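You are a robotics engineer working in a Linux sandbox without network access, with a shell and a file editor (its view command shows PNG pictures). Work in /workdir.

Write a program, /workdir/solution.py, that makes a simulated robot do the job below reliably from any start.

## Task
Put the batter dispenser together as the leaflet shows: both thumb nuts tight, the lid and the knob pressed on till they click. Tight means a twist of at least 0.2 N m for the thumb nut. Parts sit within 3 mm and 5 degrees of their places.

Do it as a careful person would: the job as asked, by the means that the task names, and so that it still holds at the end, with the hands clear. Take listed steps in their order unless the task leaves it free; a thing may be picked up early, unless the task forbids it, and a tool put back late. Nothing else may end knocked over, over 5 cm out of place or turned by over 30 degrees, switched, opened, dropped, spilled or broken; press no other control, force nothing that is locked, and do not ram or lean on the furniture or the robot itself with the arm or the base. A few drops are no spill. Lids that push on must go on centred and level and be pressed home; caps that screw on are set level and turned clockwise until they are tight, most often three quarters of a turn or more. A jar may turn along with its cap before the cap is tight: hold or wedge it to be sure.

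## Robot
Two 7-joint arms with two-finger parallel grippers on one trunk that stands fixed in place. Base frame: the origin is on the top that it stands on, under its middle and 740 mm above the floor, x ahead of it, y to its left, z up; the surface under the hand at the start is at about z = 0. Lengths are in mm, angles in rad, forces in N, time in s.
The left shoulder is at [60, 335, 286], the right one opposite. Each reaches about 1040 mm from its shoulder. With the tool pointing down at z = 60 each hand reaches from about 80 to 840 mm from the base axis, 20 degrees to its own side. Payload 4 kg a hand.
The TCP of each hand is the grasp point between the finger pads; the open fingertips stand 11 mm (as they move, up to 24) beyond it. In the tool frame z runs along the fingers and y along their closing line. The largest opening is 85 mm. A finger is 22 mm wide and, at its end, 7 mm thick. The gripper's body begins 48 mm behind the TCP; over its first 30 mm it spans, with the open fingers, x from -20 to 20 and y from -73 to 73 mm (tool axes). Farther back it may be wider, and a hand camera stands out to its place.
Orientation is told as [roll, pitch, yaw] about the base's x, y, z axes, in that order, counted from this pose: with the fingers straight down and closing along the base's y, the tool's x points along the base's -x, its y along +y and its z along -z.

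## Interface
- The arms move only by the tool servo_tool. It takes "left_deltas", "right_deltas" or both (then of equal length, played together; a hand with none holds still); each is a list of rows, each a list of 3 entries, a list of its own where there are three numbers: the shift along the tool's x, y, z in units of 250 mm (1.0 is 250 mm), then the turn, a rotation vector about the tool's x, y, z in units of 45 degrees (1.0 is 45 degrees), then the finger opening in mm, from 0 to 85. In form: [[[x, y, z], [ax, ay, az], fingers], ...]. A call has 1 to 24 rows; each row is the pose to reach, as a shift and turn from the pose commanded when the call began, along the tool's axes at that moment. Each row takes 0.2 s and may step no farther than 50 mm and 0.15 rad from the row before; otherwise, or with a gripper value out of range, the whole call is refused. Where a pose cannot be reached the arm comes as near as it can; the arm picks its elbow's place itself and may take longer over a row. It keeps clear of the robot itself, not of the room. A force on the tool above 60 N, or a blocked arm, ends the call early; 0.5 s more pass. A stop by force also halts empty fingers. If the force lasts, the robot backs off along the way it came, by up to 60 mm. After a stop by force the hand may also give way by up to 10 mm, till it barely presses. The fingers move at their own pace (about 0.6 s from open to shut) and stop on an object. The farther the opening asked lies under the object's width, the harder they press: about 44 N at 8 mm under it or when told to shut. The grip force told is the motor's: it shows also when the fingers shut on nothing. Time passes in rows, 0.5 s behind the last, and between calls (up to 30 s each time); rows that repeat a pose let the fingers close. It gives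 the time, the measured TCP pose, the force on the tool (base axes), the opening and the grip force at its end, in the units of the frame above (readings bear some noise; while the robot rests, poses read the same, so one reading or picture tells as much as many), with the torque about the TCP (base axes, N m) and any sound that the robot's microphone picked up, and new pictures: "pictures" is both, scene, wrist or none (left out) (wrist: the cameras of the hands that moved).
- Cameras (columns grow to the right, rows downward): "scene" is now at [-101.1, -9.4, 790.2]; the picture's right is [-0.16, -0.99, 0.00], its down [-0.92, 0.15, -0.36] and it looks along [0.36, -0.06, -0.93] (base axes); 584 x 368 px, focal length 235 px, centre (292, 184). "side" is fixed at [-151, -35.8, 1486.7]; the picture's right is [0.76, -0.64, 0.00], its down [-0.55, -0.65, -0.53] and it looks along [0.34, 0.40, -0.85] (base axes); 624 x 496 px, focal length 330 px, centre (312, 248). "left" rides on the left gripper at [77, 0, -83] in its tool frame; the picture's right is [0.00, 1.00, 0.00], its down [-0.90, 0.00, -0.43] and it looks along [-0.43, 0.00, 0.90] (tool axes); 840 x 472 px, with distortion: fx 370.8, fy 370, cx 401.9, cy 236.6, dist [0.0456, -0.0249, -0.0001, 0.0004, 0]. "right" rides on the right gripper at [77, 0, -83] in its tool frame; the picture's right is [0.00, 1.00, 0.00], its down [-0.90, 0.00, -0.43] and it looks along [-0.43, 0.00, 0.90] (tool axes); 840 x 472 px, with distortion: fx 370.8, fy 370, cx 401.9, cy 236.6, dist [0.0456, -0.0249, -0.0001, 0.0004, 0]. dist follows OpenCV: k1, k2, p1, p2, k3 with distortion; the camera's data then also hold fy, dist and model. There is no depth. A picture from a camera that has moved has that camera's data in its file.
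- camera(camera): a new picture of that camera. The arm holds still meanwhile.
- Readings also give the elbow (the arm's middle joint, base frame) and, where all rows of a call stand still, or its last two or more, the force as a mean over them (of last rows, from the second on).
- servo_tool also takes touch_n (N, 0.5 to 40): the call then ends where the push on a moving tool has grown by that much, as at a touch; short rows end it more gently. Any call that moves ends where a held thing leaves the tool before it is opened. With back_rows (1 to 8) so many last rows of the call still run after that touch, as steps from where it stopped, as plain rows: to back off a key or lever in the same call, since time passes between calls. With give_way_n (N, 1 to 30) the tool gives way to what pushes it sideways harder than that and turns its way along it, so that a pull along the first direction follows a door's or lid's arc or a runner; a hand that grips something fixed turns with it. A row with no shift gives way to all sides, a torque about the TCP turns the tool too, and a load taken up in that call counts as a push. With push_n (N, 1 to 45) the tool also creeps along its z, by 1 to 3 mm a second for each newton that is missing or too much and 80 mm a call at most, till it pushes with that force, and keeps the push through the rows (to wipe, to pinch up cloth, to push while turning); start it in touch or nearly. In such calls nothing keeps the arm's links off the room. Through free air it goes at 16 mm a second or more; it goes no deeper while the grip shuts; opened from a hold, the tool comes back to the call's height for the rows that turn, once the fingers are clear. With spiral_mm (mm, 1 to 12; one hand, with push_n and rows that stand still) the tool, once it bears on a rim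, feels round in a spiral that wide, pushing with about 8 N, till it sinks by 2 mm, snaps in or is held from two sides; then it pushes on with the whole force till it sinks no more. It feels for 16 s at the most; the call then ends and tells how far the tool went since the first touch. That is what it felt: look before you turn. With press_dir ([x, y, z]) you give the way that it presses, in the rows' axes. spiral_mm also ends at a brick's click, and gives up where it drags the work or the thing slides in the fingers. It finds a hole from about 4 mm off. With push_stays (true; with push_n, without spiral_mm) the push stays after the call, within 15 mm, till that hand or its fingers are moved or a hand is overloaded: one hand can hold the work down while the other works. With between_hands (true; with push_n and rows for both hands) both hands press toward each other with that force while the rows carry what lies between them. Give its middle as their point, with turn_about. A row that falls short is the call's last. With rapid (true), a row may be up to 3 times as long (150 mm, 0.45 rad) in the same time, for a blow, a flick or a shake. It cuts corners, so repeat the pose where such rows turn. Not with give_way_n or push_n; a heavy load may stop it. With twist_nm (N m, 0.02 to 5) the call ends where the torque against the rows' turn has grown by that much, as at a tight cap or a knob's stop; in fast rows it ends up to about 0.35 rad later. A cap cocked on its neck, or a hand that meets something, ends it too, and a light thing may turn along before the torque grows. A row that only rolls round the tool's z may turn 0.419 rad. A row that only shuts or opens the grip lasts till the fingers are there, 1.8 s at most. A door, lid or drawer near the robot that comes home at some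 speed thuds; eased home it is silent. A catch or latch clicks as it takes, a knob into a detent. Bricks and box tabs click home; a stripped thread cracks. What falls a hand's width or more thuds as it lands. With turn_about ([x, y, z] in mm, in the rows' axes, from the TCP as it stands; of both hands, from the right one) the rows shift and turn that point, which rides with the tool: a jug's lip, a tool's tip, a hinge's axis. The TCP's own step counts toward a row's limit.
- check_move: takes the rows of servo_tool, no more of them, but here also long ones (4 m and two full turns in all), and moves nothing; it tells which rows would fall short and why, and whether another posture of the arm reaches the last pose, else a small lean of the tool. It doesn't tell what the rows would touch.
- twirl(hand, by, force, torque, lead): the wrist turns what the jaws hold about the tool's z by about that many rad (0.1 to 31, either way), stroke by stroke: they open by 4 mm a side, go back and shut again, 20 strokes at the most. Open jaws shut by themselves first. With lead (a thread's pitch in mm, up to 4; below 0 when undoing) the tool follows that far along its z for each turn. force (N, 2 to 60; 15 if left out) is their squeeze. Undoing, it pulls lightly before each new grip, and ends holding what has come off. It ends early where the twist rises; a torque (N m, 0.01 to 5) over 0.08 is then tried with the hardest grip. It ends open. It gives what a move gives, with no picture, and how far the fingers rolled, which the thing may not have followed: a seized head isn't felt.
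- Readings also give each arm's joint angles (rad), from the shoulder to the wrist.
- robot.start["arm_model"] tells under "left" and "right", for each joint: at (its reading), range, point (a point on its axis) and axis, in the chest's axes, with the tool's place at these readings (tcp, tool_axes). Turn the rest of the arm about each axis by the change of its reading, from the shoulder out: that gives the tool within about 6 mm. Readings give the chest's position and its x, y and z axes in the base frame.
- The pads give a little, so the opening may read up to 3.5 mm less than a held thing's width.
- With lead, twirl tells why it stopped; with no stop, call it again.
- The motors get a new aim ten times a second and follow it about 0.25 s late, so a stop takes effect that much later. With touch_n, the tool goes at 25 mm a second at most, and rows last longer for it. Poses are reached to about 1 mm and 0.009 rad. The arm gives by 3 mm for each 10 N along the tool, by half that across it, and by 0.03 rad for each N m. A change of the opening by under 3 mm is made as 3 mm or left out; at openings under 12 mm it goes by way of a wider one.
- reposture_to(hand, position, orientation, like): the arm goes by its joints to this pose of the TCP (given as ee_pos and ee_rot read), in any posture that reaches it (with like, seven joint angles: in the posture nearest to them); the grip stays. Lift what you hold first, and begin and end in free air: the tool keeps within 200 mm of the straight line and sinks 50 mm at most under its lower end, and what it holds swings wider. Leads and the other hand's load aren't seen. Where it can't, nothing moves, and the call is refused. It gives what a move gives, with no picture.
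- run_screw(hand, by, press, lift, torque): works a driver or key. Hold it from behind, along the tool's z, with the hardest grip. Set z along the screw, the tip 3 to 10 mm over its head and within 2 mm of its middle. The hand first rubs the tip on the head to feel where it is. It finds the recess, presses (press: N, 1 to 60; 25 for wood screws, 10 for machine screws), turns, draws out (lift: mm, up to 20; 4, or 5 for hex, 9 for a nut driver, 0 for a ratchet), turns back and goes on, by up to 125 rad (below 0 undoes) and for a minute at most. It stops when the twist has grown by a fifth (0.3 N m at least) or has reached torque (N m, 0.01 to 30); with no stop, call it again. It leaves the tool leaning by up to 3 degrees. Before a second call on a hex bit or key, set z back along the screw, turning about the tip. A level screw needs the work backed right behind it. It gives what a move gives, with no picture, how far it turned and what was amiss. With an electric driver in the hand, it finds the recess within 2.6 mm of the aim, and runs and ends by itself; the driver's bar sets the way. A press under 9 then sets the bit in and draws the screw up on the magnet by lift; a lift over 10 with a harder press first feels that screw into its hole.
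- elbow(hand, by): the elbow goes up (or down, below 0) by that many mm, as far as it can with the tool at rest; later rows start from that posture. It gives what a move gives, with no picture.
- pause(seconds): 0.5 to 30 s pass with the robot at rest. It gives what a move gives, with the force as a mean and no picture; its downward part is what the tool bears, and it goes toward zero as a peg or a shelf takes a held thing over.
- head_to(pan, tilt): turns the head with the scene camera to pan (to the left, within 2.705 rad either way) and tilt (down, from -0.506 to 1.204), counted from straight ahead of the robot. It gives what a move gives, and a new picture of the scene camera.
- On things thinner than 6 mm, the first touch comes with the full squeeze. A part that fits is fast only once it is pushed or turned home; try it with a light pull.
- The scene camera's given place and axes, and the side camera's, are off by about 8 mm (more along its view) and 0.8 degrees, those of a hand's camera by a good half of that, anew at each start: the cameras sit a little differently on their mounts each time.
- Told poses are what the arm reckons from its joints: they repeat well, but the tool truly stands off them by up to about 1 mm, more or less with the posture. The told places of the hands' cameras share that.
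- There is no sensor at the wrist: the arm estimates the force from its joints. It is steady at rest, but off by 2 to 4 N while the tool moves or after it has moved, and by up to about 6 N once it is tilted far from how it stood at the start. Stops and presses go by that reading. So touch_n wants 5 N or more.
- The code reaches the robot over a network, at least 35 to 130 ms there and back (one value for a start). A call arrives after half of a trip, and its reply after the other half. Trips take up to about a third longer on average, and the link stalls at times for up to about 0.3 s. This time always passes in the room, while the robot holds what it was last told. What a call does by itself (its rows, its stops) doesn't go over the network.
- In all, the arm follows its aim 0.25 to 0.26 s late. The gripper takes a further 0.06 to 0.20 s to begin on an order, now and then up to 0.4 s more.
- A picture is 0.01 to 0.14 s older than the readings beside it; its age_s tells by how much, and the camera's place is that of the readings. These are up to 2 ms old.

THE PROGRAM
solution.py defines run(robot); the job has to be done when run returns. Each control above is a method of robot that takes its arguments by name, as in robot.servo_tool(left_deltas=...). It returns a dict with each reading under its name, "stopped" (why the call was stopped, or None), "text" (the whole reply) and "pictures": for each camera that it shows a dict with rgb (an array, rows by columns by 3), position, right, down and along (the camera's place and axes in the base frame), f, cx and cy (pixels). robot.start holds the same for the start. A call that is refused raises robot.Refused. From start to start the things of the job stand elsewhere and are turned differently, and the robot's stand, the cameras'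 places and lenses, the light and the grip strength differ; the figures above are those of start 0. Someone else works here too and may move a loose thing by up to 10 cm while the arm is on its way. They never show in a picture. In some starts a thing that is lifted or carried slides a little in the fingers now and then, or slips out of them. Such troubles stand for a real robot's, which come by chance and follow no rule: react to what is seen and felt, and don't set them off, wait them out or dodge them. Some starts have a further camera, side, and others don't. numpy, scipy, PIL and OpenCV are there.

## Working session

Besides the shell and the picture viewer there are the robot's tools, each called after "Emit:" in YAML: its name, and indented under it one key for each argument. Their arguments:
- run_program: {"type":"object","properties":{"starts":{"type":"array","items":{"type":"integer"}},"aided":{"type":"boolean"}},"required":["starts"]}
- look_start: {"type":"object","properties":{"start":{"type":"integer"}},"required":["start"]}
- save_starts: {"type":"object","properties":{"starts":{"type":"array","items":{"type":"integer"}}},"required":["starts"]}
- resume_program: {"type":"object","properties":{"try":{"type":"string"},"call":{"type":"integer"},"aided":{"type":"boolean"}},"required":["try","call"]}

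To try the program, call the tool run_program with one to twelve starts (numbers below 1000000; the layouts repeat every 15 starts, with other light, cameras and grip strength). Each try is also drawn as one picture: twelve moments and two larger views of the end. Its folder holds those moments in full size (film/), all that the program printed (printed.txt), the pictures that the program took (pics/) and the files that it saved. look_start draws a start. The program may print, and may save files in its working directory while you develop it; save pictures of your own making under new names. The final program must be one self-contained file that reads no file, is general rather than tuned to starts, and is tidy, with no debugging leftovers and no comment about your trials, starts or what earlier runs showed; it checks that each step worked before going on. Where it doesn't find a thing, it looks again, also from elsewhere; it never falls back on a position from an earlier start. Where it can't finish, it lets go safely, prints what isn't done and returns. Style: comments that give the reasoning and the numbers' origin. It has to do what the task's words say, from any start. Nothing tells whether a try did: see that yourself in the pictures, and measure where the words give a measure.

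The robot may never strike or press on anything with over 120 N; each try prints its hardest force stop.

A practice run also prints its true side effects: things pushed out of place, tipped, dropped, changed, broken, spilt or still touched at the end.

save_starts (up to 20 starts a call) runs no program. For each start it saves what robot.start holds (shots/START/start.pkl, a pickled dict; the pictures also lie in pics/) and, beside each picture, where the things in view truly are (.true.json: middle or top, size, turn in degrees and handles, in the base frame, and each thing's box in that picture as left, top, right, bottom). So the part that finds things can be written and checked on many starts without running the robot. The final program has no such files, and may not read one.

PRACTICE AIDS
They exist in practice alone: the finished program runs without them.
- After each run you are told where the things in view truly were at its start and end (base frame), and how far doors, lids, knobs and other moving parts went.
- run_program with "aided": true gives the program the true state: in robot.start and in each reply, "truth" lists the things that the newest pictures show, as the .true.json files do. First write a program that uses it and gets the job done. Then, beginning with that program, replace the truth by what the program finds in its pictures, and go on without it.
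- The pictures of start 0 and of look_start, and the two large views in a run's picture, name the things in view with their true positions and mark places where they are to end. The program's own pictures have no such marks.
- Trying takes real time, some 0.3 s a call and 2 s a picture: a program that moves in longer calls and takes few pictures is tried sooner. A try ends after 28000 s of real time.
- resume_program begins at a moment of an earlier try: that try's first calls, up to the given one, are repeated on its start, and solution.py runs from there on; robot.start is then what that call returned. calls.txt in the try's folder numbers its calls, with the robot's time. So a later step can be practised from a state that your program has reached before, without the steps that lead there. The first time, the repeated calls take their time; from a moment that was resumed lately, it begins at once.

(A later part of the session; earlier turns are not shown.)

```bash
cd /workdir && cat src/45_plan.py src/50_bench.py
```

```text
# ---------------------------------------------------------------- planning

LEANS = (0.0, 0.09, 0.2, 0.35, 0.55, 0.8, 1.03, 1.3, 1.57, 1.85, 2.1, 2.35, 2.6)
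LYING = 0.5  # rad: a part that is tilted farther counts as fallen over


class Grip(NamedTuple):
    """How a part is taken. The fingers close along the y axis of one of the places."""
    tips: float  # height of the fingertips over the part's bottom
    width: float  # between the pads
    opening: float  # on the way in
    ask: float = 0.0  # opening asked for to hold it; only soft parts get less than a full squeeze
    places: tuple = (Pose(),)
    leans: tuple = LEANS  # rad between the tool and the place's z axis


GRIPS = {
    "tray": Grip(6, 57, 72, places=(Pose(), at(-25), at(25))),
    "grid": Grip(15.5, 18.8, 33, places=(at(43), at(-43))),
    "bridge": Grip(-4, 54, 70, places=(Pose(), at(z=5))),
    "nut": Grip(5, 25.5, 40),
    "nozzle": Grip(41, 28, 44),
    # The ring is taken by its wall, so that it stays round, and with just a corner of the
    # finger, 4.5 mm deep: the rubber would cling to the finger's whole width.
    "ring": Grip(0, 6.6, 20, leans=(0.0,),
                 places=tuple(Pose((-7.9 * side, y, 9.3), about_y(0.55 * side))
                              for side in (1, -1) for y in (17.5, -17.5))),
    "hopper": Grip(80, 5.3, 24, places=(at(y=41.6), at(y=-41.6))),
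    "strainer": Grip(13, 18.7, 34),
    "rod": Grip(112, 7.3, 28, places=(Pose(), at(z=-70), at(z=-100))),
    "spring": Grip(14, 14.7, 30, ask=11),
    "lid": Grip(14, 29.7, 46),
    "knob": Grip(12, 27.3, 42),
}
RELEASE = 9.0  # mm by which the fingers open to let go
FAR = 40.0  # clearances beyond this are all alike
TABLE = Thing("table", Pose(), Shape(Box(3000, 3000, -50, 0)))


class Plan(NamedTuple):
    """Who takes a part and how: the tool's pose in the part's frame, once that frame is turned
    about its own axis by spin, and the opening on the way in."""
    arm: Arm
    hold: Pose
    spin: float
    opening: float
    sweep: float  # rad by which the joints turn in all between taking and putting


@lru_cache(maxsize=None)
def holds_on(name, lean, *tilts):
    """The tool's poses on a part at this lean to either side, each with what speaks against it.

    tilts are those of the part where it is taken and put. If it is upright in both places, the
    fingertips reach 8 mm past its axis and down to the grip's height.
    """
    grip, holds = GRIPS[name], []
    # Seen from over its end, the rod hides between the fingers, and its swivel can't be measured.
    signs = (1,) if not lean else (-1,) if name == "rod" and lean > 0.2 else (1, -1)
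    for rank, place in enumerate(grip.places):
        for sign in signs:
            # With the hand leaning over its camera, that sees less of what lies below.
            axes, cost = tool_axes(0, sign * lean), 0.5 * rank + 4 * lean * (sign < 0)
            if max(tilts) > LYING:
                holds += [(hold, cost + 8 * ramp(cover, 16, 5))
                          for cover, hold in wary_holds(name, place, axes, tilts)]
            elif lean < 1.1:
                contact = UP * (grip.tips + 11 * np.sin(lean) + 8 * np.cos(lean))
                back = finger_reach(grip.width) - 8
                holds.append((place * Pose(contact - back * axes[:, 2], axes), cost))
    return holds


def wary_holds(name, place, axes, tilts):
    """Holds for a fallen part, each with the length (mm) over which the pads bear on it.

    The fingers keep off its wider sections and, at each of the tilts, off the ground. One hold
    bears most, and a second one does so while it keeps over the grip's height.
    """
    grip, shape = GRIPS[name], SHAPES[name]
    reach, fingers = finger_reach(grip.width), finger_shape(round(grip.width + 3)).skin(4)
    line = place.outer(grid_of([0.0], [grip.width / 2 - 0.8], np.arange(150.0)))
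    line = line[shape.distance(line) < 0.7]
    ups = [np.array([-np.sign(axes[0, 2]) * np.sin(tilt), 0, np.cos(tilt)]) for tilt in tilts]
    options, holds = [], []
    for tip in grid_of(np.arange(-14.0, 15, 1.5), [0], grip.tips + np.arange(-14, 30)):
        hold = place * Pose(tip - reach * axes[:, 2], axes)
        corners = hold.outer([(-11, 0, reach), (11, 0, reach)])
        across, _, along = hold.inner(line).T
        # The outer 3 mm of a pad count only in part.
        cover = ramp(np.minimum(11 - np.abs(across), 15 - np.abs(along - reach + 15)), 0, 3).sum()
        if cover > 5 and all((corners @ up).min() > (shape.corners @ up).min() + 1.5 for up in ups):
            options.append((cover, hold, corners[:, 2].min() - grip.tips))
    options.sort(key=lambda option: 0.1 * abs(option[2]) - option[0])
    for cover, hold, over in options:
        if (over >= 0 or not holds) and shape.distance(hold.outer(fingers)).min() > -0.5:
            holds.append((cover, hold))
            if over >= 0:
                break
    return holds


def way_off(pose, tool):
    """How the hand gets off a part, per mm of height: straight up, or along the fingers if the
    part has fallen over."""
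    return tool.R[:, 2] / tool.R[2, 2] if pose.tilt > LYING else UP


def limb(start, end, radius):
    return Round(radius, -radius, np.linalg.norm(end - start) + radius, place=toward(start, end))


def room(arm, joints, things, gap=None):
    """The clearance (mm) at these joint angles: as the hand is, or empty and open by gap."""
    if joints is None:
        return -np.inf
    elbow, wrist, tool = arm.links(joints)
    # Points with the berth that each needs: the hand's body is known less well than the fingers,
    # and the arm's links are 50 mm thick.
    groups = [(tool.outer(finger_shape(round(gap or arm.gap)).skin(7)), 0),
              (tool.outer(HAND_BODY.skin(16)), 8),
              (np.linspace(elbow, wrist, 10), 60),
              (np.linspace(elbow, (elbow + arm.shoulder) / 2, 6), 60)]
    if arm.load and not gap:
        groups.append(((tool * arm.carry).outer(arm.load.shape.skin(8)), 0))
    points = np.vstack([group for group, _ in groups])
    berth = np.concatenate([np.full(len(group), extra) for group, extra in groups])
    if (points[:, 2] - berth).min() < -1:
        return -np.inf
    least = FAR
    for thing in things:
        near = np.linalg.norm(points - thing.middle, axis=1) < thing.shape.radius + berth + least
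        if near.any():
            # The robot's own parts are only roughly measured, so room to them counts half.
            weight = 0.5 if thing.name == "robot" else 1.0
            least = min(least, weight * (thing.distance(points[near]) - berth[near]).min())
        if thing.name == "leaflet" and thing.distance(arm.shoulder) < 130:
            # This near, the upper arm's root passes it closely in any posture and would come
            # down on its top edge at about 1.25 rad, so here the angle stands for the clearance.
            least = min(least, 200 * (1.15 - joints[1]))
    return least


def best_turn(arm, name, pose, hold, gap, things, lift, least=1.0):
    """The turn of the part's frame that leaves the hand most room to come down on it by lift.

    Returns a score, which is below zero if no turn leaves the least room (mm), and the turn.
    """
    best = (-1.0, 0.0)
    for spin in np.arange(0, 2 * np.pi, np.pi if name in OBLONG else np.pi / 12):
        tool = pose * at(yaw=spin) * hold
        joints = arm.posture(tool)
        if joints is None or tool.R[2, 2] > -0.2:
            continue
        # A wrist in mid range and a bent elbow leave freedom for looking and correcting, and
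        # fingers that close along the ground don't press the part into it.
        ease = (3 - 0.5 * abs(joints[6]) - 3 * ramp(joints[3], 0.7, 0.3)
                - 20 * abs(tool.R[2, 1]) * (pose.tilt > LYING))
        clear = 20.0
        shifts = [np.linspace(0, lift * way, 5) for way in (UP, way_off(pose, tool))]
        for shift in np.unique(np.vstack(shifts), axis=0):
            clear = min(clear, room(arm, arm.posture(tool.shifted(shift)), things, gap))
            if clear < least or clear - least + ease < best[0]:
                break
        else:
            best = (clear - least + ease, spin)
    return best


def way_is_clear(arm, start, end, things, margin):
    """Whether the arm keeps this margin while its joints go evenly from start to end."""
    # The steps are short enough that nothing thin is passed between two of them.
    length = np.linalg.norm(arm.links(end)[2].p - arm.links(start)[2].p)
    count = max(np.abs(end - start).max() / 0.07, length / max(margin + 5, 12))
    steps = np.linspace(start, end, int(count) + 3)[1:]
    # Every fourth step first, as that finds most obstacles sooner.
    steps = np.vstack([steps[first::4] for first in (2, 0, 1, 3)])
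    return all(room(arm, joints, things) >= margin for joints in steps)


def lifted(arm, tool, height, draw):
    """The tool brought up to this height, and drawn toward a spot well ahead of the shoulder:
    by the share draw, or as far as it takes to be in reach."""
    tool = tool.raised(max(0, height - tool.p[2]))
    ahead = arm.station(-0.3, 420, tool.p[2])
    for share in np.linspace(draw, 1, 16):
        pose = tool.shifted(share * (ahead.p - tool.p))
        if arm.posture(pose) is not None:
            return pose
    return ahead


def route(arm, goal, things, lowest):
    """Joint angles that lead to the goal: up, across by the lowest clear way, and down."""
    ends = ((arm.tool, arm.joints), (goal, arm.posture(goal)))
    rooms = [room(arm, joints, things) for _, joints in ends]

    @lru_cache(maxsize=None)
    def stop_over(end, draw, height, margin):
        """The joint angles of a stop over that end; None unless it is reached with room."""
        tool, joints = ends[end]
        top = arm.posture(lifted(arm, tool, height, draw))
        if (room(arm, top, things + [TABLE]) >= margin
                and way_is_clear(arm, joints, top, things, min(margin, rooms[end]) - 3)):
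            return top

    def cost(way):
        # A load may slide down by 15 mm, so twice that margin is worth a higher way.
        margin, (draw_up, up), (draw_over, over) = way
        return {30: 0, 15: 200, 5: 900}[margin] + 1.1 * up + over + 250 * (draw_up + draw_over)

    stops = [list(product((0, 0.3, 1), np.arange(max(lowest, z), max(520, z + 1), 25)))
             for z in (arm.tool.p[2], goal.p[2])]
    ways = product((30, 15, 5), *stops) if ends[1][1] is not None else ()
    for margin, first, last in sorted(ways, key=cost):
        up = stop_over(0, *first, margin)
        over = None if up is None else stop_over(1, *last, margin)
        if over is not None and way_is_clear(arm, up, over, things + [TABLE], margin):
            return [up, over, ends[1][1]]
    raise Trouble(f"no clear way for the {arm.side} arm")


# ---------------------------------------------------------------- the robot at its table

# Till the things on the table are known, all the room up to the leaflet's height is taken.
UNKNOWN = Thing("unknown", Pose(), Shape(Box(3000, 3000, 0, 290)))
BODY = Thing("robot", Pose(), TRUNK)
SURVEY_HEIGHT = 370.0
NEAR = 220.0  # moves shorter than this stay within what the hand camera has just shown
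ROD_X = 45.0  # where the rod stands along its block
# Things whose edges are crisp and whose heights are sure, to measure the cameras by.
LANDMARKS = ("stand", "block", "hopper", "lid", "bridge", "strainer", "tray", "grid", "ring")


class Bench:
    """Both arms, what is known to stand on the table, and the ways of getting about and looking."""

    def __init__(self, robot):
        self.robot = robot
        self.arms = [Arm(robot, "left"), Arm(robot, "right")]
        self.things = [UNKNOWN]
        self.table = None
        self.busy = None  # the arm that is out of its parking place
        self.tuned = []  # the arms whose cameras have been measured closely

    def others(self, *skipped):
        """All things but these and what is being carried."""
        skipped += tuple(arm.load for arm in self.arms)
        return [thing for thing in self.things if thing not in skipped]

    def own_parts(self, arm):
        """The robot's parts that the arm has to keep off, given that the other arm is parked."""
        other = self.arms[1 - self.arms.index(arm)]
        elbow, wrist, tool = other.links(other.posture(self.parking(other)))
        limbs = Shape(limb(other.shoulder, elbow, 55), limb(elbow, wrist, 55),
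                      limb(wrist, tool.p, 80))
        return [BODY, Thing("robot", Pose(), limbs)]

    def obstacles(self, arm, *skipped):
        return self.others(*skipped) + self.own_parts(arm)

    @staticmethod
    def parking(arm):
        return arm.station(1.3, 390, 380)

    def use(self, arm):
        """Only one arm is over the table at a time."""
        if self.busy not in (None, arm):
            self.travel(self.busy, self.parking(self.busy))
        self.busy = arm

    def travel(self, arm, goal):
        """Cross the table. A load is carried low, so that it can't fall far; an empty hand keeps
        over all loose things, since someone may have moved them."""
        lowest = 0.0
        if not arm.load and apart(arm.tool, goal) > NEAR:
            lowest = max([0] + [thing.top for thing in self.others() if thing.loose]) + 50
        arm.follow(route(arm, goal, self.obstacles(arm), lowest))

    def approach(self, arm, goal):
        """Get to where a short straight move to the goal is free."""
        start, end, things = arm.joints, arm.posture(goal), self.obstacles(arm)
        if end is None:
            raise Trouble(f"the {arm.side} arm can't reach")
        margin = min(24, room(arm, start, things), room(arm, end, things)) - 3
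        if not (apart(arm.tool, goal) < NEAR and np.abs(end - start).max() < 0.8
                and all(room(arm, arm.posture(tool), things) >= margin
                        for tool in straight(arm.tool, goal, 10))):
            self.travel(arm, goal)

    def look(self, arm, tool):
        self.approach(arm, tool)
        return arm.view_from(tool)

    def outlook(self, arm, tool, thing):
        """The share of the thing's edges that the hand camera would have from this pose."""
        camera = tool * CAMERA
        points, _ = thing.shape.edges(thing.pose.inner(camera.p), thing.shape.radius / 3)
        points = thing.pose.outer(points)
        x, y, z = camera.inner(points).T
        shown = (np.abs(x) < z) & (np.abs(y) < 0.57 * z)
        blinds = self.others() + [Thing("fingers", tool, finger_shape(round(arm.gap)))]
        blinds += [arm.load.placed(tool * arm.carry)] if arm.load else []
        return in_sight(camera.p, points[shown], blinds).sum() / len(points)

    def open_up(self):
        """Lift both hands over the leaflet's height and park them, which clears the head's view."""
        for arm in self.arms:
            arm.line_to(arm.tool.raised(max(0, SURVEY_HEIGHT - arm.tool.p[2])))
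        for arm in sorted(self.arms, key=lambda arm: -arm.tool.p[1] * arm.mirror):
            self.travel(arm, self.parking(arm))
        self.table = table_outline(View(self.robot.head_to(pan=0.0, tilt=1.2)["pictures"]["scene"]))

    def survey(self, area, twist=0.0):
        """Hand-camera views from above that show each spot of the area at least twice.

        twist (rad) turns all the stations, so that a second survey looks from elsewhere.
        """
        cells = grid_of(*[np.arange(low, high, 30.0)
                          for low, high in zip(area.min(0), area.max(0))], [0.0])
        cells = cells[(inside(area, cells) > 0) & (inside(self.table, cells) > 0)]
        options = []
        for arm in self.arms:
            obstacles = self.obstacles(arm)
            for swing in np.arange(-1.9, 1.4, 0.3) + twist:
                for radius, lean in ((300, 0.3), (450, 0), (540, 0.3), (700, 0.7)):
                    tool = arm.station(swing, radius, SURVEY_HEIGHT + 30 * lean, lean)
                    if room(arm, arm.posture(tool), obstacles) > 25:
                        options.append((arm, swing, tool, self.coverage(tool, cells)))
        wanted, chosen = np.full(len(cells), 2), []
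        while options:
            gains = [wanted[covered].sum() for *_, covered in options]
            if max(gains) < min(20, len(cells) / 4):
                break
            chosen.append(options.pop(np.argmax(gains)))
            wanted = np.maximum(wanted - chosen[-1][3], 0)
        views = []
        chosen.sort(key=lambda option: (option[0] is not self.busy, option[0].side, -option[1]))
        for arm, _, tool, _ in chosen:
            self.use(arm)
            views.append(self.look(arm, tool))
        return views

    def coverage(self, tool, cells):
        """Which cells the hand camera has from this pose: near, and above the fingers' image."""
        camera = tool * CAMERA
        x, y, z = camera.inner(cells).T
        covered = ((np.abs(x) < 0.9 * z) & (y > -0.52 * z) & (y < 0.15 * z)
                   & (np.linalg.norm(cells - camera.p, axis=1) < 620))
        blinds = [thing for thing in self.things if thing.name == "leaflet"]
        covered[covered] = in_sight(camera.p, cells[covered], blinds + [BODY])
        return covered

    def named(self, name):
        return [thing for thing in self.things if thing.name == name]

    def discover(self, name, views, area, least=SURE):
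        """Add the named thing, as the views show it in area, to the known ones."""
        others = self.others(UNKNOWN)
        if name == "rod":
            # It is too thin to show from above, but stands in the block, at one end or the other.
            rods = [Thing(name, block.pose * at(x)) for block in self.named("block")
                    for x in (ROD_X, -ROD_X)]
            thing = if_sure([(judge(rod, views, others, 8), rod) for rod in rods], least)
        else:
            rest = at(z=14 if name == "bridge" else 0)
            thing = if_sure(find(Thing(name), [rest], views, self.table, area, others), least)
        if not thing:
            return None
        self.things.append(thing)
        if name == "bridge":
            self.things.insert(0, Thing("rest", thing.pose.raised(-14)))
        for block in self.named("block") if name == "rod" else ():
            if block.pose.inner(thing.pose.p)[0] < 0:
                block.pose = block.pose * at(yaw=np.pi)
        return thing

    def take_stock(self):
        """Find everything. Large things come first: what they cover is left out for the rest."""
        missing = ["stand", "leaflet", "block", "hopper", "lid", "bridge", "strainer", "tray",
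                   "grid", "nozzle", "ring", "knob", "nut", "nut", "rod", "spring"]
        views, area = [], widened(self.table)
        # Once all the table has been seen six times over, the best place for a thing will do.
        for twist, least in ((0.0, SURE), (0.15, SURE), (0.07, LIKELY)):
            views += self.survey(area, twist)
            missing = [name for name in missing if not self.discover(
                name, views, area, SURE if name in LOOKALIKES else least)]
            known = [thing for thing in self.things if thing is not UNKNOWN]
            calibrate(self.arms, [thing for thing in known if thing.name in LANDMARKS], views,
                      known, (8, 8, 6, 6, 4, 4, 3, 2, 2))
            for thing in known:
                if thing.name not in LANDMARKS + ("rest",):
                    judge(thing, views, self.others(thing, UNKNOWN), 6)
            if not missing:
                break
        if "leaflet" in missing or "stand" in missing:
            raise Trouble(f"not found: {', '.join(missing)}")
        self.things.remove(UNKNOWN)

    def tune_camera(self, arm):
        """Find the camera's mount closely, from pictures of the stand with the hand rolled round.

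        The arm's own errors hardly change over such small moves, so any misfit is the mount's.
        """
        stand, views = self.named("stand")[0], []
        obstacles = self.obstacles(arm)
        way = heading(stand.pose.p - arm.shoulder) + np.pi
        top = max(thing.top for thing in self.things if apart(thing.pose, stand.pose) < 100)
        self.use(arm)
        for roll, across, rise in ((-2.3, 0, 0), (-0.8, 70, 0), (-0.8, -70, 100),
                                   (0.8, 70, 100), (0.8, -70, 0), (2.3, 0, 0)):
            middle = stand.pose.p + about_z(way + roll) @ (0, across, top + 70 + rise)
            tools = [Pose(middle + UP * extra, tool_axes(way + roll)) for extra in (0, 50, 100)]
            tools = [tool for tool in tools if room(arm, arm.posture(tool), obstacles) > 20]
            views += [self.look(arm, tool) for tool in tools[:1]]
        calibrate([arm], [thing for thing in self.things if thing.name in LANDMARKS], views,
                  self.things, (6, 6, 4, 4, 3, 3, 2, 2, 2))
        self.tuned.append(arm)
```

```bash
cd /workdir && cat /tmp/s.py; ls runs/069_start143/pics | head -80 | tr '\n' ' '; sed -n 50,70p runs/069_start143/calls.txt | cut -c1-160; cat src/30_view.py
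```

```text
import cv2,sys,numpy as np
d=sys.argv[1]; cols=int(sys.argv[2]); sc=float(sys.argv[3]); ims=[]
import glob
for n in sys.argv[4:]:
    f=glob.glob(f'{d}/pics/{int(n):03d}_*.png')[0]
    im=cv2.resize(cv2.imread(f),None,fx=sc,fy=sc,interpolation=cv2.INTER_AREA); cv2.putText(im,n,(5,20),0,0.7,(0,255,255),2); ims.append(im)
while len(ims)%cols: ims.append(ims[0]*0)
cv2.imwrite('/workdir/pics/m.png',np.vstack([np.hstack(ims[r:r+cols]) for r in range(0,len(ims),cols)]))
449_left.json 449_left.png 451_left.json 451_left.png 452_left.json 452_left.png 453_left.json 453_left.png 464_left.json 464_left.png 465_left.json 465_left.png 468_left.json 468_left.png 469_left.json 469_left.png 475_left.json 475_left.png 476_left.json 476_left.png 477_left.json 477_left.png 489_left.json 489_left.png 490_left.json 490_left.png 491_left.json 491_left.png 492_left.json 492_left.png 498_left.json 498_left.png 499_left.json 499_left.png 500_left.json 500_left.png 509_left.json 509_left.png 510_left.json 510_left.png 515_left.json 515_left.png 522_left.json 522_left.png 524_left.json 524_left.png 526_left.json 526_left.png 528_left.json 528_left.png 536_right.json 536_right.png 544_left.json 544_left.png 545_left.json 545_left.png 546_left.json 546_left.png 548_left.json 548_left.png 549_left.json 549_left.png 550_left.json 550_left.png 553_left.json 553_left.png 555_left.json 555_left.png 556_left.json 556_left.png 557_left.json 557_left.png 558_left.json 558_left.png 563_left.json 563_left.png 564_left.json 564_left.png 565_left.json 565_left.png 50 128.8 s reposture_to
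51 132.8 s reposture_to
52 136.9 s reposture_to
53 138.0 s reposture_to
54 139.0 s servo_tool
55 144.7 s reposture_to
56 145.7 s servo_tool
57 147.8 s servo_tool
58 149.1 s reposture_to
59 155.2 s reposture_to
60 156.2 s servo_tool
61 158.7 s servo_tool
62 159.6 s reposture_to
63 165.4 s reposture_to
64 166.4 s reposture_to
65 167.6 s servo_tool
66 171.7 s servo_tool
67 173.3 s reposture_to
68 181.7 s reposture_to
69 183.0 s servo_tool
70 185.0 s servo_tool


# ---------------------------------------------------------------- pictures

# The hand camera's place and its right, down and along axes in the tool's frame, as told.
CAMERA = Pose((77, 0, -83), np.array([[0, 1, 0], [-0.9031, 0, -0.4294], [-0.4294, 0, 0.9031]]).T)


def ramp(value, low, high):
    """0 at low, 1 at high, in either order."""
    return np.clip((value - low) / (high - low), 0, 1)


def colour_layers(rgb):
    """For each colour class, how well each pixel fits it (0 to 1).

    Colours count against the table's, which is the bluest large area in a picture. That takes
    out the camera's cast and exposure, and a shadow on the table still reads as table.
    """
    red, green, blue = np.moveaxis(np.log(cv2.GaussianBlur(rgb, (0, 0), 0.9) + 6), -1, 0)
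    cool, sky, light = green - red, blue - green, (red + green + blue) / 3
    blueness = (cool + sky)[(cool - sky < 0.25) & (light > 4.0)]
    mode = np.percentile(blueness, 97)
    for _ in range(5):
        mode = np.median(blueness[np.abs(blueness - mode) < 0.07])
    table = (np.abs(cool + sky - mode) < 0.05) & (cool - sky < 0.25) & (light > 4.0)
    cool, sky, light = (layer - np.median(layer[table]) for layer in (cool, sky, light))
    plain = ramp(cool, -0.45, -0.33) * ramp(cool, 0.25, 0.15) * ramp(sky, -0.4, -0.28)
    table = ramp(cool + sky, -0.17, -0.08) * ramp(cool, 0.25, 0.15) * ramp(light, -1.1, -0.8)
    return {
        "table": table,
        "teal": ramp(cool - sky, 0.15, 0.3) * ramp(cool, 0.05, 0.2),
        "red": ramp(cool - sky, -0.25, -0.5) * ramp(cool, -0.4, -0.6),
        "wood": ramp(sky, -0.25, -0.4) * ramp(cool - sky, -0.4, -0.25),
        "black": plain * (1 - table) * ramp(light, -0.15, -0.45),
        "white": plain * (1 - table) * ramp(light, -0.45, -0.1),
        "grey": plain * (1 - table),
    }


def in_sight(eye, points, things):
    """Which points these things don't hide from the eye."""
    shown, rays, steps = np.ones(len(points), bool), unit(eye - points), np.linspace(1, 8, 60)
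    for thing in things:
        miss = np.linalg.norm(np.cross(thing.middle - points, rays), axis=1)
        test = np.flatnonzero(shown & (miss < thing.shape.radius))
        if len(test):
            # Walk along each line of sight; longer steps need a wider berth, or thin walls
            # would be stepped over.
            walk = points[test, None] + rays[test, None] * np.cumsum(steps)[:, None]
            inside = thing.distance(walk) < np.maximum(steps / 2 - 1.5, -0.05)
            shown[test[inside.any(1)]] = False
    return shown


class View:
    """A picture, freed of lens distortion, with the pose of its camera."""

    def __init__(self, picture, arm=None):
        axes = np.array([picture["right"], picture["down"], picture["along"]]).T
        self.told = Pose(picture["position"], Rotation.from_matrix(axes).as_matrix())
        self.lens = np.array([[picture["f"], 0, picture["cx"]],
                              [0, picture.get("fy", picture["f"]), picture["cy"]], [0, 0, 1]])
        self.size = picture["rgb"].shape[1::-1]
        source = cv2.initUndistortRectifyMap(
            self.lens, np.array(picture.get("dist", np.zeros(5)), float), None, self.lens,
            self.size, cv2.CV_32FC1)
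        rgb = cv2.remap(picture["rgb"], *source, cv2.INTER_CUBIC,
                        borderMode=cv2.BORDER_REPLICATE).astype(np.float32)
        self.layers = {name: np.uint8(255 * layer) for name, layer in colour_layers(rgb).items()}
        self.twins = {}
        # The root evens out the grain between dark and bright areas.
        self.tone = cv2.GaussianBlur(np.sqrt(rgb + 8), (0, 0), 0.7)
        self.grain = np.median(np.linalg.norm(np.diff(self.tone, axis=1), axis=2))
        free = cv2.remap(np.ones(self.size[::-1], np.uint8), *source, cv2.INTER_NEAREST)
        self.arm, self.mount = arm, arm.mount if arm else np.zeros(6)
        if arm:
            # The told place of a hand camera is steadiest when taken from the TCP's reading.
            self.tool = Pose(arm.tool.p, self.told.R @ CAMERA.R.T)
            self.told = self.tool * CAMERA
            self.blank_shape(free, finger_shape(round(arm.gap)), self.tool)
        # Till the mount is known, the fingers may show 20 pixels from where they are expected.
        margin = 4 if self.mount.any() or not arm else 20
        self.free = cv2.erode(free, None, iterations=margin).astype(np.float32)
        self.free[:4] = self.free[-4:] = self.free[:, :4] = self.free[:, -4:] = 0
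        self.unhidden = self.free.copy()
        self.blank_shape(self.unhidden, TRUNK, Pose())
        self.riders = [copy(arm.load)] if arm and arm.load else []
        for rider in self.riders:
            self.blank_shape(self.unhidden, rider.shape, rider.pose)

    def blank(self, mask, corners):
        """Clear the mask where the hull of these corners stands in the picture."""
        # Lines between the corners stand in for those that lie behind the camera.
        points = np.vstack([np.linspace(corners, np.roll(corners, by, 0), 12).reshape(-1, 3)
                            for by in (1, len(corners) // 2)])
        pixels = self.project(points[self.camera.inner(points)[:, 2] > 10])
        if len(pixels) > 2:
            cv2.fillConvexPoly(mask, cv2.convexHull(pixels.astype(np.int32)), 0)

    def blank_shape(self, mask, shape, pose):
        for solid in shape.solids:
            self.blank(mask, (pose * solid.place).outer(solid.corners()))

    def layer(self, colour):
        return self.layers[colour] / np.float32(255)

    def coarser(self, factor):
        """The view with pixels that many times as wide, in two tones: blueness and brightness."""
        def shrunk(image):
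            return cv2.GaussianBlur(image, (0, 0), 0.6 * factor)[::factor, ::factor].copy()

        if factor not in self.twins:
            twin = self.twins[factor] = copy(self)
            twin.twins, twin.lens = {}, self.lens / [[factor], [factor], [1]]
            blueness = 20 * np.log(self.tone[..., 2] / self.tone[..., 0])
            twin.tone = shrunk(np.dstack([blueness, self.tone.mean(2)]))
            twin.layers = {"table": shrunk(self.layers["table"])}
            twin.free = self.free[::factor, ::factor].copy()
            twin.grain = np.median(np.linalg.norm(np.diff(twin.tone, axis=1), axis=2))
        return self.twins[factor]

    @property
    def camera(self):
        return self.told * Pose(self.mount[:3], turn(self.mount[3:]))

    def project(self, points):
        seen = self.camera.inner(points) @ self.lens.T
        return seen[..., :2] / np.maximum(seen[..., 2:], 1.0)

    def sample(self, image, pixels):
        """The image's values at the pixels, zero outside it."""
        if not pixels.size:
            return np.zeros(pixels.shape[:-1] + image.shape[2:])
        rows = pixels.reshape(len(pixels), -1, 2).astype(np.float32)
        values = cv2.remap(image, rows, None, cv2.INTER_LINEAR).astype(np.float32)
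        return values.reshape(pixels.shape[:-1] + image.shape[2:])

    def shows(self, points, things):
        """Which points the picture takes in, unhidden by these things."""
        shown = self.sample(self.free, self.project(points)) > 0.5
        shown[shown] = in_sight(self.camera.p, points[shown], things)
        return shown
```

```bash
cd /workdir && cat src/35_fit.py; cat dev/multi.py; cat dev/rec.py
```

```text
# ---------------------------------------------------------------- fitting shapes to pictures

# The mm that a pixel should span where only a thing's outline counts: the spring's coils merge
# at half their pitch, and the lines printed on the leaflet fade at five times their width.
BLUR = {"spring": 1.3, "leaflet": 5.0}


class Edges:
    """The edge points of a thing that one view shows, and where the picture has them."""

    def __init__(self, view, thing, others):
        eye = thing.pose.inner(view.camera.p)
        distance = np.linalg.norm(eye - thing.shape.middle)
        if thing.name in BLUR:
            view = view.coarser(max(1, round(BLUR[thing.name] * view.lens[0, 0] / distance)))
        self.pixel = distance / view.lens[0, 0]
        points, ways = thing.shape.edges(eye, max(4 * self.pixel, thing.shape.radius / 40))
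        shown = in_sight(view.camera.p, thing.pose.outer(points), [thing])
        whole = shown.sum()
        others = others + [rider for rider in view.riders if rider.name != thing.name]
        shown[shown] = view.shows(thing.pose.outer(points[shown]), others)
        self.view, self.thing, self.points, self.ways = view, thing, points[shown], ways[shown]
        self.share = shown.sum() / max(whole, 1) if shown.sum() >= 8 else 0.0

    def lay_out(self):
        """Project the points, and note by how many pixels each moves across its edge per mm
        and per rad of the thing, and of the camera on its mount."""
        view, pose, camera = self.view, self.thing.pose, self.view.camera
        points = pose.outer(self.points)
        self.pixels = view.project(points)
        self.along = unit(view.project(points + 0.1 * self.ways @ pose.R.T) - self.pixels)
        self.normal = self.along[:, ::-1] * (-1, 1)
        shift = np.stack([((view.project(points + 0.1 * axis) - self.pixels) * self.normal).sum(1)
                          for axis in np.eye(3)], 1) / 0.1
        self.by_thing = np.c_[shift, np.cross(points - self.thing.middle, shift)]
        self.by_mount = -np.c_[shift @ camera.R, np.cross(points - camera.p, shift) @ camera.R]

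    def slopes(self, reach):
        """The picture's slope across each edge, in half pixels from -reach to reach."""
        offsets = np.arange(-2 * reach - 1, 2 * reach + 2) / 2
        line = self.pixels[:, None] + self.normal[:, None] * offsets[:, None]
        free = self.view.sample(self.view.free, line[:, 1:-1])

        def across(image):
            tone = sum(self.view.sample(image, line + k * self.along[:, None])
                       for k in (-1.5, 0, 1.5)) / 3
            return np.linalg.norm(np.atleast_3d(tone[:, 2:] - tone[:, :-2]), axis=2) * free

        slopes = across(self.view.tone)
        if self.thing.name in ("rod", "spring") and self.thing.pose.tilt > LYING:
            # Thin steel that lies down shows a glint and a shadow beside its outline. So where
            # the table's colour ends, that alone counts.
            outline = across(self.view.layers["table"]) / 40
            slopes = np.where(outline.max(1, keepdims=True) > 0.7, outline, slopes)
        return slopes

    def peaks(self, reach):
        """For each point, how far off its edge lies (pixels), and how much that counts."""
        self.lay_out()
        slopes = self.slopes(reach + 1)
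        left, here, right = slopes[:, :-2], slopes[:, 1:-1], slopes[:, 2:]
        offsets = np.arange(-2 * reach - 1, 2 * reach + 2) / 2
        merit = here * (here >= right) * (here > left) * np.exp(-0.5 * (offsets / reach) ** 2)
        best = np.arange(len(merit)), merit.argmax(1)
        left, here, right = left[best], here[best], right[best]
        miss = offsets[best[1]] + 0.25 * (left - right) / np.minimum(left - 2 * here + right, -1e-6)
        miss = np.where(merit[best] > 0, miss, reach)
        sharp = ramp(here - 1.5 * self.view.grain, 0, 0.5) * (merit[best] > 0)
        return miss, sharp / (1 + (1.5 * miss / reach) ** 2) ** 2

    def support(self):
        """The share of the points that lie on an edge of the picture."""
        return float(self.peaks(2)[1].mean())


# Steps spread evenly over six dimensions, for the rough search of a fit.
TRIALS = np.vstack([np.zeros(6), np.random.default_rng(0).uniform(-1, 1, (1200, 6))])

# The errors of neighbouring edge points go together, so a whole view counts only as much as
# 25 points that are each good to half a pixel.
VIEW_WEIGHT = 25 / 0.5 ** 2


def fit(thing, views, others, spread, frame=None):
    """Move the thing onto its edges in the views; return the support that it finds (0 to 1).

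    spread tells how far it may be off: three shifts (mm) along the axes of frame and three turns
    (rad) about them. Without a frame these are the base's axes through the thing's middle.
    """
    frame = frame or Pose(thing.middle)
    lever = np.cross(frame.R.T, thing.middle - frame.p).T
    basis = np.block([[frame.R, lever], [np.zeros((3, 3)), frame.R]]) * spread
    if thing.name not in OBLONG:
        # A round part's roll about its own axis doesn't show, so tilting it must not roll it.
        axis = thing.pose.R[:, 2]
        basis[3:, 3:5] -= np.outer(axis, axis @ basis[3:, 3:5])
    moved = np.zeros(6)

    def sightings():
        return [e for e in (Edges(view, thing, others) for view in views) if e.share > 0.1]

    edges = sightings()
    for scale in (1.0, 0.5, 0.2) if edges else ():
        merit = 0
        for e in edges:
            e.lay_out()
            moves = (scale * TRIALS) @ (e.by_thing @ basis).T
            reach = int(min(np.abs(moves).max(), 60)) + 2
            sharp = np.sqrt(ramp(e.slopes(reach) - e.view.grain, 0, 2)).astype(np.float32)
            sharp = cv2.GaussianBlur(sharp, (0, 1), 0.5 + reach / 6)
            columns = np.rint(2 * (moves + reach)).astype(int).clip(0, 4 * reach)
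            merit = merit + e.share * sharp[np.arange(len(sharp)), columns].mean(1)
        step = scale * TRIALS[np.argmax(merit * (1 - 0.02 * scale * (TRIALS ** 2).sum(1)))]
        thing.nudge(basis @ step)
        moved += step
    edges = sightings()
    for reach in (3, 2, 2, 2) if edges else ():
        normal, pull = np.eye(6), -moved
        for e in edges:
            miss, weight = e.peaks(reach)
            rows, weight = e.by_thing @ basis, weight * VIEW_WEIGHT * e.share / len(weight)
            normal, pull = normal + rows.T * weight @ rows, pull + rows.T @ (weight * miss)
        step = np.linalg.solve(normal, pull)
        thing.nudge(basis @ step)
        moved += step
    if not edges:
        return 0.0
    return float(np.average([e.support() for e in edges], weights=[e.share for e in edges]))


TRUST = {"spring": 0.8}  # its coarse outline finds some support at any corner


def fit_either(thing, views, others, likely, possible, frame=None):
    """Fit within the likely spread, or within the possible one where that gives a clearly other
    pose with clearly more support: more freedom always finds a little more."""
    twin = copy(thing)
    support = fit(thing, views, others, likely, frame)
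    rival = fit(twin, views, others, possible, frame)
    corners = thing.shape.corners
    change = np.linalg.norm(twin.pose.outer(corners) - thing.pose.outer(corners), axis=1).max()
    if rival * TRUST.get(thing.name, 1) > support + 0.08 and (change > 2 or support < 0.4):
        thing.pose, support = twin.pose, rival
    return support


def likeness(thing, view, earlier):
    """How alike the fine detail is in two views, where the later one has the thing (up to 1)."""
    pixels, details = view.project(thing.pose.outer(thing.shape.skin(1))), []
    for each in (view, earlier):
        fine, coarse = (cv2.GaussianBlur(each.tone.mean(2), (0, 0), blur) for blur in (1, 4))
        details.append(each.sample(fine - coarse, pixels))
    return np.corrcoef(details)[0, 1]


def scan(thing, views, others):
    """Shift the thing over the table, by up to half its radius, to where the pictures change most
    across its edges and least along them. Returns how well they do there (0 to 1)."""
    steps = np.linspace(-0.5, 0.5, 21) * thing.shape.radius
    shifts, merit = grid_of(steps, steps, [0]), np.zeros(len(steps) ** 2)
    for e in (Edges(view, thing, others) for view in views):
        if e.share > 0.1:
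            e.lay_out()
            view, some = e.view, slice(None, None, len(e.points) // 120 + 1)
            pixels = view.project(shifts[:, None] + thing.pose.outer(e.points[some]))
            half = max(1.5, thing.shape.radius / 35 / e.pixel)
            across, along = (np.linalg.norm(view.sample(view.tone, pixels + step)
                                            - view.sample(view.tone, pixels - step), axis=2)
                             for step in (half * e.normal[some], half * e.along[some]))
            sharp = np.sqrt(ramp(across - 2 * along, 0, 2)) * view.sample(view.free, pixels)
            merit += e.share * sharp.mean(1) / len(views)
    thing.pose = thing.pose.shifted(shifts[merit.argmax()])
    return merit.max()


def calibrate(arms, things, views, others, reaches):
    """Adjust the cameras' mounts and the things' places on the table until all views agree."""
    size = 6 * len(arms) + 3 * len(things)
    # The mounts are told to within about 5 mm and half a degree.
    prior = np.r_[np.tile([5.0] * 3 + [0.01] * 3, len(arms)), np.tile([10, 10, 0.1], len(things))]
    for count, reach in enumerate(reaches):
        if count % 3 == 0:
            edges = [Edges(view, thing, [t for t in others if t is not thing])
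                     for view in views if view.arm in arms for thing in things]
        normal, pull = np.diag(prior ** -2.0), np.zeros(size)
        pull[:6 * len(arms)] = -np.concatenate([arm.mount for arm in arms])
        pull /= prior ** 2
        for e in (e for e in edges if e.share > 0.4):
            miss, weight = e.peaks(reach)
            rows, weight = np.zeros((len(miss), size)), weight * VIEW_WEIGHT * e.share / len(miss)
            first = 6 * arms.index(e.view.arm)
            rows[:, first:first + 6] = e.by_mount
            first = 6 * len(arms) + 3 * things.index(e.thing)
            rows[:, first:first + 3] = e.by_thing[:, [0, 1, 5]]
            normal, pull = normal + rows.T * weight @ rows, pull + rows.T @ (weight * miss)
        step = np.linalg.solve(normal, pull)
        for arm, change in zip(arms, step[:6 * len(arms)].reshape(-1, 6)):
            arm.mount += change
        for thing, (x, y, yaw) in zip(things, step[6 * len(arms):].reshape(-1, 3)):
            thing.nudge(np.array([x, y, 0, 0, 0, yaw]))
"""multi.py 'rod' 'spring,lid,knob' RUN:N ... : one build that resumes any of the checkpoints (picked by the clock), with forced drops"""
import sys,pickle,glob,subprocess
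table={}
for a in sys.argv[3:]:
    run,n=a.split(':'); n=int(n); d=glob.glob(f'/workdir/runs/{run}*')[0]
    first,st=pickle.load(open(f'{d}/ck_{n}.pkl','rb'))
    t=[float(l.split()[1]) for l in open(d+'/calls.txt') if l.split()[0]==str(n)][0]
    table[t]=(first,st,n); print(a,t)
subprocess.run('sh /workdir/dev/build.sh dev/rec.py dev/main.py dev/drop.py',shell=True)
open('/workdir/solution.py','a').write(f'''
TABLE_={table!r}
DROP[:]={[x for x in sys.argv[1].split(',') if x]!r}; SKIP={tuple(sys.argv[2].split(','))!r}
_run=run
def run(robot):
    global RESUME
    RESUME=TABLE_[min(TABLE_,key=lambda t:abs(t-robot.start['t']))]; _run(robot)
''')


# ---- development recorder
import pickle, time, traceback, sys, base64
DIAG=open('diag.txt','w')
TRACE=open('trace.txt','w')
def diag(*a): print(*a,file=DIAG,flush=True)
TRUE_NAMES={'dispenser stand':'stand','drip tray':'tray','drip grid':'grid','bridge plate':'bridge','nozzle':'nozzle','seal ring':'ring','hopper':'hopper','strainer':'strainer','valve rod':'rod','spring':'spring','thumb nut':'nut','hopper lid':'lid','lift knob':'knob','leaflet':'leaflet','drying block':'block','wooden rest':'rest'}
class Recorder:
    def __init__(s, robot):
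        s._r=robot; s.start=robot.start; s.Refused=robot.Refused; s.log=[]; s.n=0; s.last=dict(robot.start); s.truth=[]; s.tag=''
    def __getattr__(s,name):
        f=getattr(s._r,name)
        def call(**kw):
            try: d=f(**kw)
            except s.Refused as e: diag('   [%d] REFUSED'%s.n,name,str(e)[:150],np.round(kw.get('like',0),2)); raise
            s.n+=1
            if d.get('pictures'): s.truth=d.get('truth') or []
            s.last.update({k:v for k,v in d.items() if k not in('pictures','truth')})
            side='left' if 'left_deltas' in kw or kw.get('hand')=='left' else 'right'
            print(s.n,name,side[0],s.tag,d['t'],*[d[side+k] for k in('_ee_pos','_ee_rot','_joint angles','_contact_force','_finger_gap')],file=TRACE,flush=True)
            for l in d['text'].split('\n'):
                if not l.startswith(('t:','stops so far','left_','right_','chest','head pan','left joints','right joints','truth')) and l.strip():
                    diag('   [%d] NOTE'%s.n,l.split('; the commanded')[0][:200],'| z',d[side+'_ee_pos'][2],'F',d[side+'_contact_force'],'M',d[side+'_moment'],'gap',d[side+'_finger_gap'])
            for cam,p in (d.get('pictures') or {}).items():
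                q=dict(p); q['png']=cv2.imencode('.png',q.pop('rgb'))[1]
                job=s.__dict__.get('job')
                s.log.append(dict(n=s.n,cam=cam,pic=q,truth=d.get('truth'),tag=s.tag,state=job and state_of(job),read={k:v for k,v in s.last.items() if k not in('pictures','text','arm_model','truth')}))
            return d
        return call
    def save(s): pickle.dump(s.log,open('log.pkl','wb'))
def state_of(job):
    T=[t for t in job.things if t is not UNKNOWN]
    return dict(things=[(t.name,t.pose.p.tolist(),t.pose.R.tolist(),t.loose) for t in T],built=[T.index(t) for t in job.built if t in T],table=None if job.table is None else job.table.tolist(),
        mounts={a.side:a.mount.tolist() for a in job.arms},tuned=[a.side for a in job.tuned],busy=job.busy and job.busy.side,load={a.side:T.index(a.load) for a in job.arms if a.load in T})
def restore(job,st):
    job.things=[]
    for n,p,R,l in st['things']:
        job.things.append(Thing(n,Pose(p,R))); job.things[-1].loose=l
    job.built=[job.things[i] for i in st['built']]; job.table=np.array(st['table'])
    for a in job.arms:
        a.mount[:]=st['mounts'][a.side]
        if a.side in st['tuned']: job.tuned.append(a)
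        if a.side==st['busy']: job.busy=a
```

```bash
cd /workdir && python /tmp/s.py runs/069_start143 2 0.8 489 490 491 492 498 499 >/dev/null; sed -n 400,480p runs/069_start143/calls.txt | head -3; grep -n "^45[2-9]\|^46[0-9]\|^55[0-9]" runs/069_start143/trace.txt | cut -c1-220; cat /tmp/v.py
```

```text
400 1157.2 s servo_tool
401 1158.8 s servo_tool
402 1160.9 s servo_tool
52:452 servo_tool l take 1314.8 [484.4, 80.3, 27.0] [-0.003, 0.7, 0.436] [0.232, 1.143, -0.072, 1.11, -0.377, 1.454, 2.578] [-0.9, 0.5, -1.7] 6.8
53:453 servo_tool l take 1316.3 [484.9, 80.1, 59.6] [0.0, 0.702, 0.438] [0.229, 1.094, -0.08, 1.103, -0.372, 1.506, 2.55] [0.0, -0.5, -0.7] 6.8
54:454 reposture_to l take 1317.2 [484.6, 80.4, 59.3] [0.001, 0.703, 0.44] [0.239, 1.094, -0.054, 1.105, -0.391, 1.511, 2.564] [-0.6, -0.4, 0.2] 6.8
55:455 reposture_to l take 1318.9 [572.0, 229.8, 59.2] [0.001, 0.705, 0.795] [-0.073, 1.154, -0.016, 0.956, -0.433, 1.592, 2.527] [-0.9, -0.7, -0.2] 6.8
56:456 reposture_to l set_in 1327.3 [460.9, 205.9, 424.4] [0.0, -0.002, 2.84] [0.323, 0.26, 0.037, 1.178, -0.009, 1.705, 0.014] [0.5, -0.3, 0.1] 6.8
57:457 reposture_to l set_in 1330.9 [429.4, 202.6, 374.9] [0.002, -0.798, 1.487] [0.77, 0.464, -0.014, 1.333, 0.614, 1.868, 0.894] [1.2, 1.9, -0.8] 6.8
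58:458 servo_tool l set_in 1331.9 [429.5, 202.5, 374.8] [0.002, -0.798, 1.487] [0.768, 0.466, -0.014, 1.332, 0.614, 1.869, 0.894] [1.4, 1.8, -0.8] 6.8
59:459 servo_tool l set_in 1333.7 [339.6, 210.4, 374.2] [-0.007, -0.801, 1.49] [0.869, 0.316, -0.066, 1.567, 0.543, 1.876, 0.714] [1.4, 2.4, 0.2] 6.8
60:460 servo_tool l recover 1334.9 [339.5, 210.2, 384.2] [-0.007, -0.806, 1.489] [0.871, 0.311, -0.068, 1.545, 0.55, 1.902, 0.728] [2.4, 1.6, -0.8] 6.8
61:461 reposture_to l recover 1338.4 [460.9, 205.9, 408.8] [0.0, 0.002, 2.84] [0.304, 0.255, 0.009, 1.236, -0.002, 1.651, 0.007] [0.2, 1.2, -1.7] 6.8
62:462 reposture_to l recover 1346.3 [617.3, 265.0, 85.6] [0.005, 0.721, -1.237] [0.403, 1.175, 0.035, 0.822, 0.494, 1.649, -2.375] [2.4, 1.5, 0.4] 6.8
63:463 reposture_to l recover 1347.1 [617.3, 265.0, 85.5] [0.005, 0.719, -1.237] [0.403, 1.175, 0.035, 0.824, 0.494, 1.648, -2.375] [2.3, 1.5, 0.6] 6.8
64:464 servo_tool l recover 1348.1 [617.3, 265.0, 85.5] [0.005, 0.719, -1.237] [0.403, 1.175, 0.035, 0.824, 0.494, 1.648, -2.375] [2.3, 1.4, 0.6] 6.8
65:465 servo_tool l recover 1349.2 [617.2, 262.8, 65.7] [-0.005, 0.76, -1.243] [0.419, 1.239, 0.051, 0.768, 0.499, 1.677, -2.377] [0.6, 3.9, -0.7] 6.8
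66:466 servo_tool l recover 1352.0 [617.6, 264.1, 35.0] [-0.002, 0.77, -1.241] [0.422, 1.29, 0.059, 0.759, 0.494, 1.644, -2.398] [0.5, 2.1, -0.2] 6.8
67:467 servo_tool l recover 1353.0 [617.7, 264.3, 34.8] [-0.002, 0.77, -1.246] [0.422, 1.286, 0.059, 0.766, 0.496, 1.637, -2.396] [0.3, 2.0, -0.5] 15.8
68:468 servo_tool l recover 1354.2 [617.5, 264.3, 58.0] [-0.002, 0.768, -1.246] [0.414, 1.25, 0.033, 0.773, 0.52, 1.667, -2.389] [0.7, 3.1, -0.6] 15.8
69:469 reposture_to l recover 1355.5 [618.0, 264.4, 144.5] [-0.002, 0.766, -1.246] [0.421, 1.138, 0.056, 0.737, 0.517, 1.789, -2.304] [2.8, 1.9, 0.0] 15.8
150:550 servo_tool r hunt 1701.3 [78.9, 119.6, 370.0] [-0.002, 0.002, -1.615] [1.515, 0.328, -0.014, 1.258, 0.002, 1.553, -0.002] [-1.0, 1.7, 0.1] 14.0
151:551 servo_tool r hunt 1703.5 [72.5, -30.7, 378.9] [0.003, 0.298, -1.606] [1.459, -0.253, -0.045, 1.881, -0.019, 1.213, 0.033] [0.6, 0.1, -1.5] 14.0
152:552 reposture_to r hunt 1732.5 [71.8, -30.7, 428.9] [0.003, 0.298, -1.606] [1.447, -0.25, -0.052, 1.721, -0.021, 1.372, 0.035] [0.4, 0.1, 0.5] 14.0
153:553 reposture_to r hunt 1735.6 [335.8, -147.9, 418.5] [0.002, 0.199, -2.552] [0.604, -0.108, 0.021, 1.621, 0.002, 1.428, 0.007] [0.6, 0.9, -1.2] 14.0
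154:554 reposture_to r hunt 1738.8 [397.9, -456.0, 401.7] [0.002, 0.099, 2.787] [-0.106, 0.031, 0.265, 1.531, -0.009, 1.482, 0.017] [-0.3, 1.3, -0.3] 14.0
155:555 reposture_to r hunt 1742.5 [164.0, -706.2, 380.2] [-0.002, 0.002, 1.838] [-1.269, 0.18, 0.047, 1.424, -0.009, 1.538, 0.01] [1.2, 1.1, -1.4] 14.0
156:556 reposture_to r hunt 1743.3 [164.4, -706.0, 380.3] [0.0, 0.002, 1.838] [-1.267, 0.18, 0.047, 1.424, -0.009, 1.538, 0.009] [1.1, 1.1, -1.6] 14.0
157:557 reposture_to l hunt 1744.2 [164.1, 705.6, 380.1] [-0.002, -0.004, -1.842] [-1.255, 0.182, 0.058, 1.421, -0.009, 1.543, 0.014] [0.4, 0.8, 0.2] 15.8
158:558 reposture_to l hunt 1749.1 [227.3, 499.6, 288.9] [-0.079, -0.035, 2.416] [-0.756, -0.197, -0.01, 2.096, 0.044, 1.169, 1.457] [-0.3, 1.3, 5.6] 16.6
159:559 servo_tool l recover 1751.1 [227.7, 499.7, 289.9] [-0.072, -0.033, 2.416] [-0.759, -0.194, -0.01, 2.089, 0.04, 1.178, 1.461] [0.4, 1.8, 0.5] 30.2
exec(open('/workdir/dev/lib.py').read())
ims=[]
for a in sys.argv[1:]:
    run,ns=a.split(':'); L=log(run)
    for n in map(int,ns.split(',')):
        e=[e for e in L if e['n']==n][0]; st=e['state']; v=entry_view(e,{k:np.array(x) for k,x in st['mounts'].items()})
        T=[Thing(nm,Pose(p,R)) for nm,p,R,l in st['things']]
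        im=draw(v,[t for t in T if t.name in('rod','spring')],sc=1,mask=False); im=cv2.resize(im,None,fx=.75,fy=.75,interpolation=cv2.INTER_AREA); cv2.putText(im,a[:3]+' %d'%n,(5,20),0,.7,(0,255,255),2); ims.append(im)
sheet(ims,3)
```

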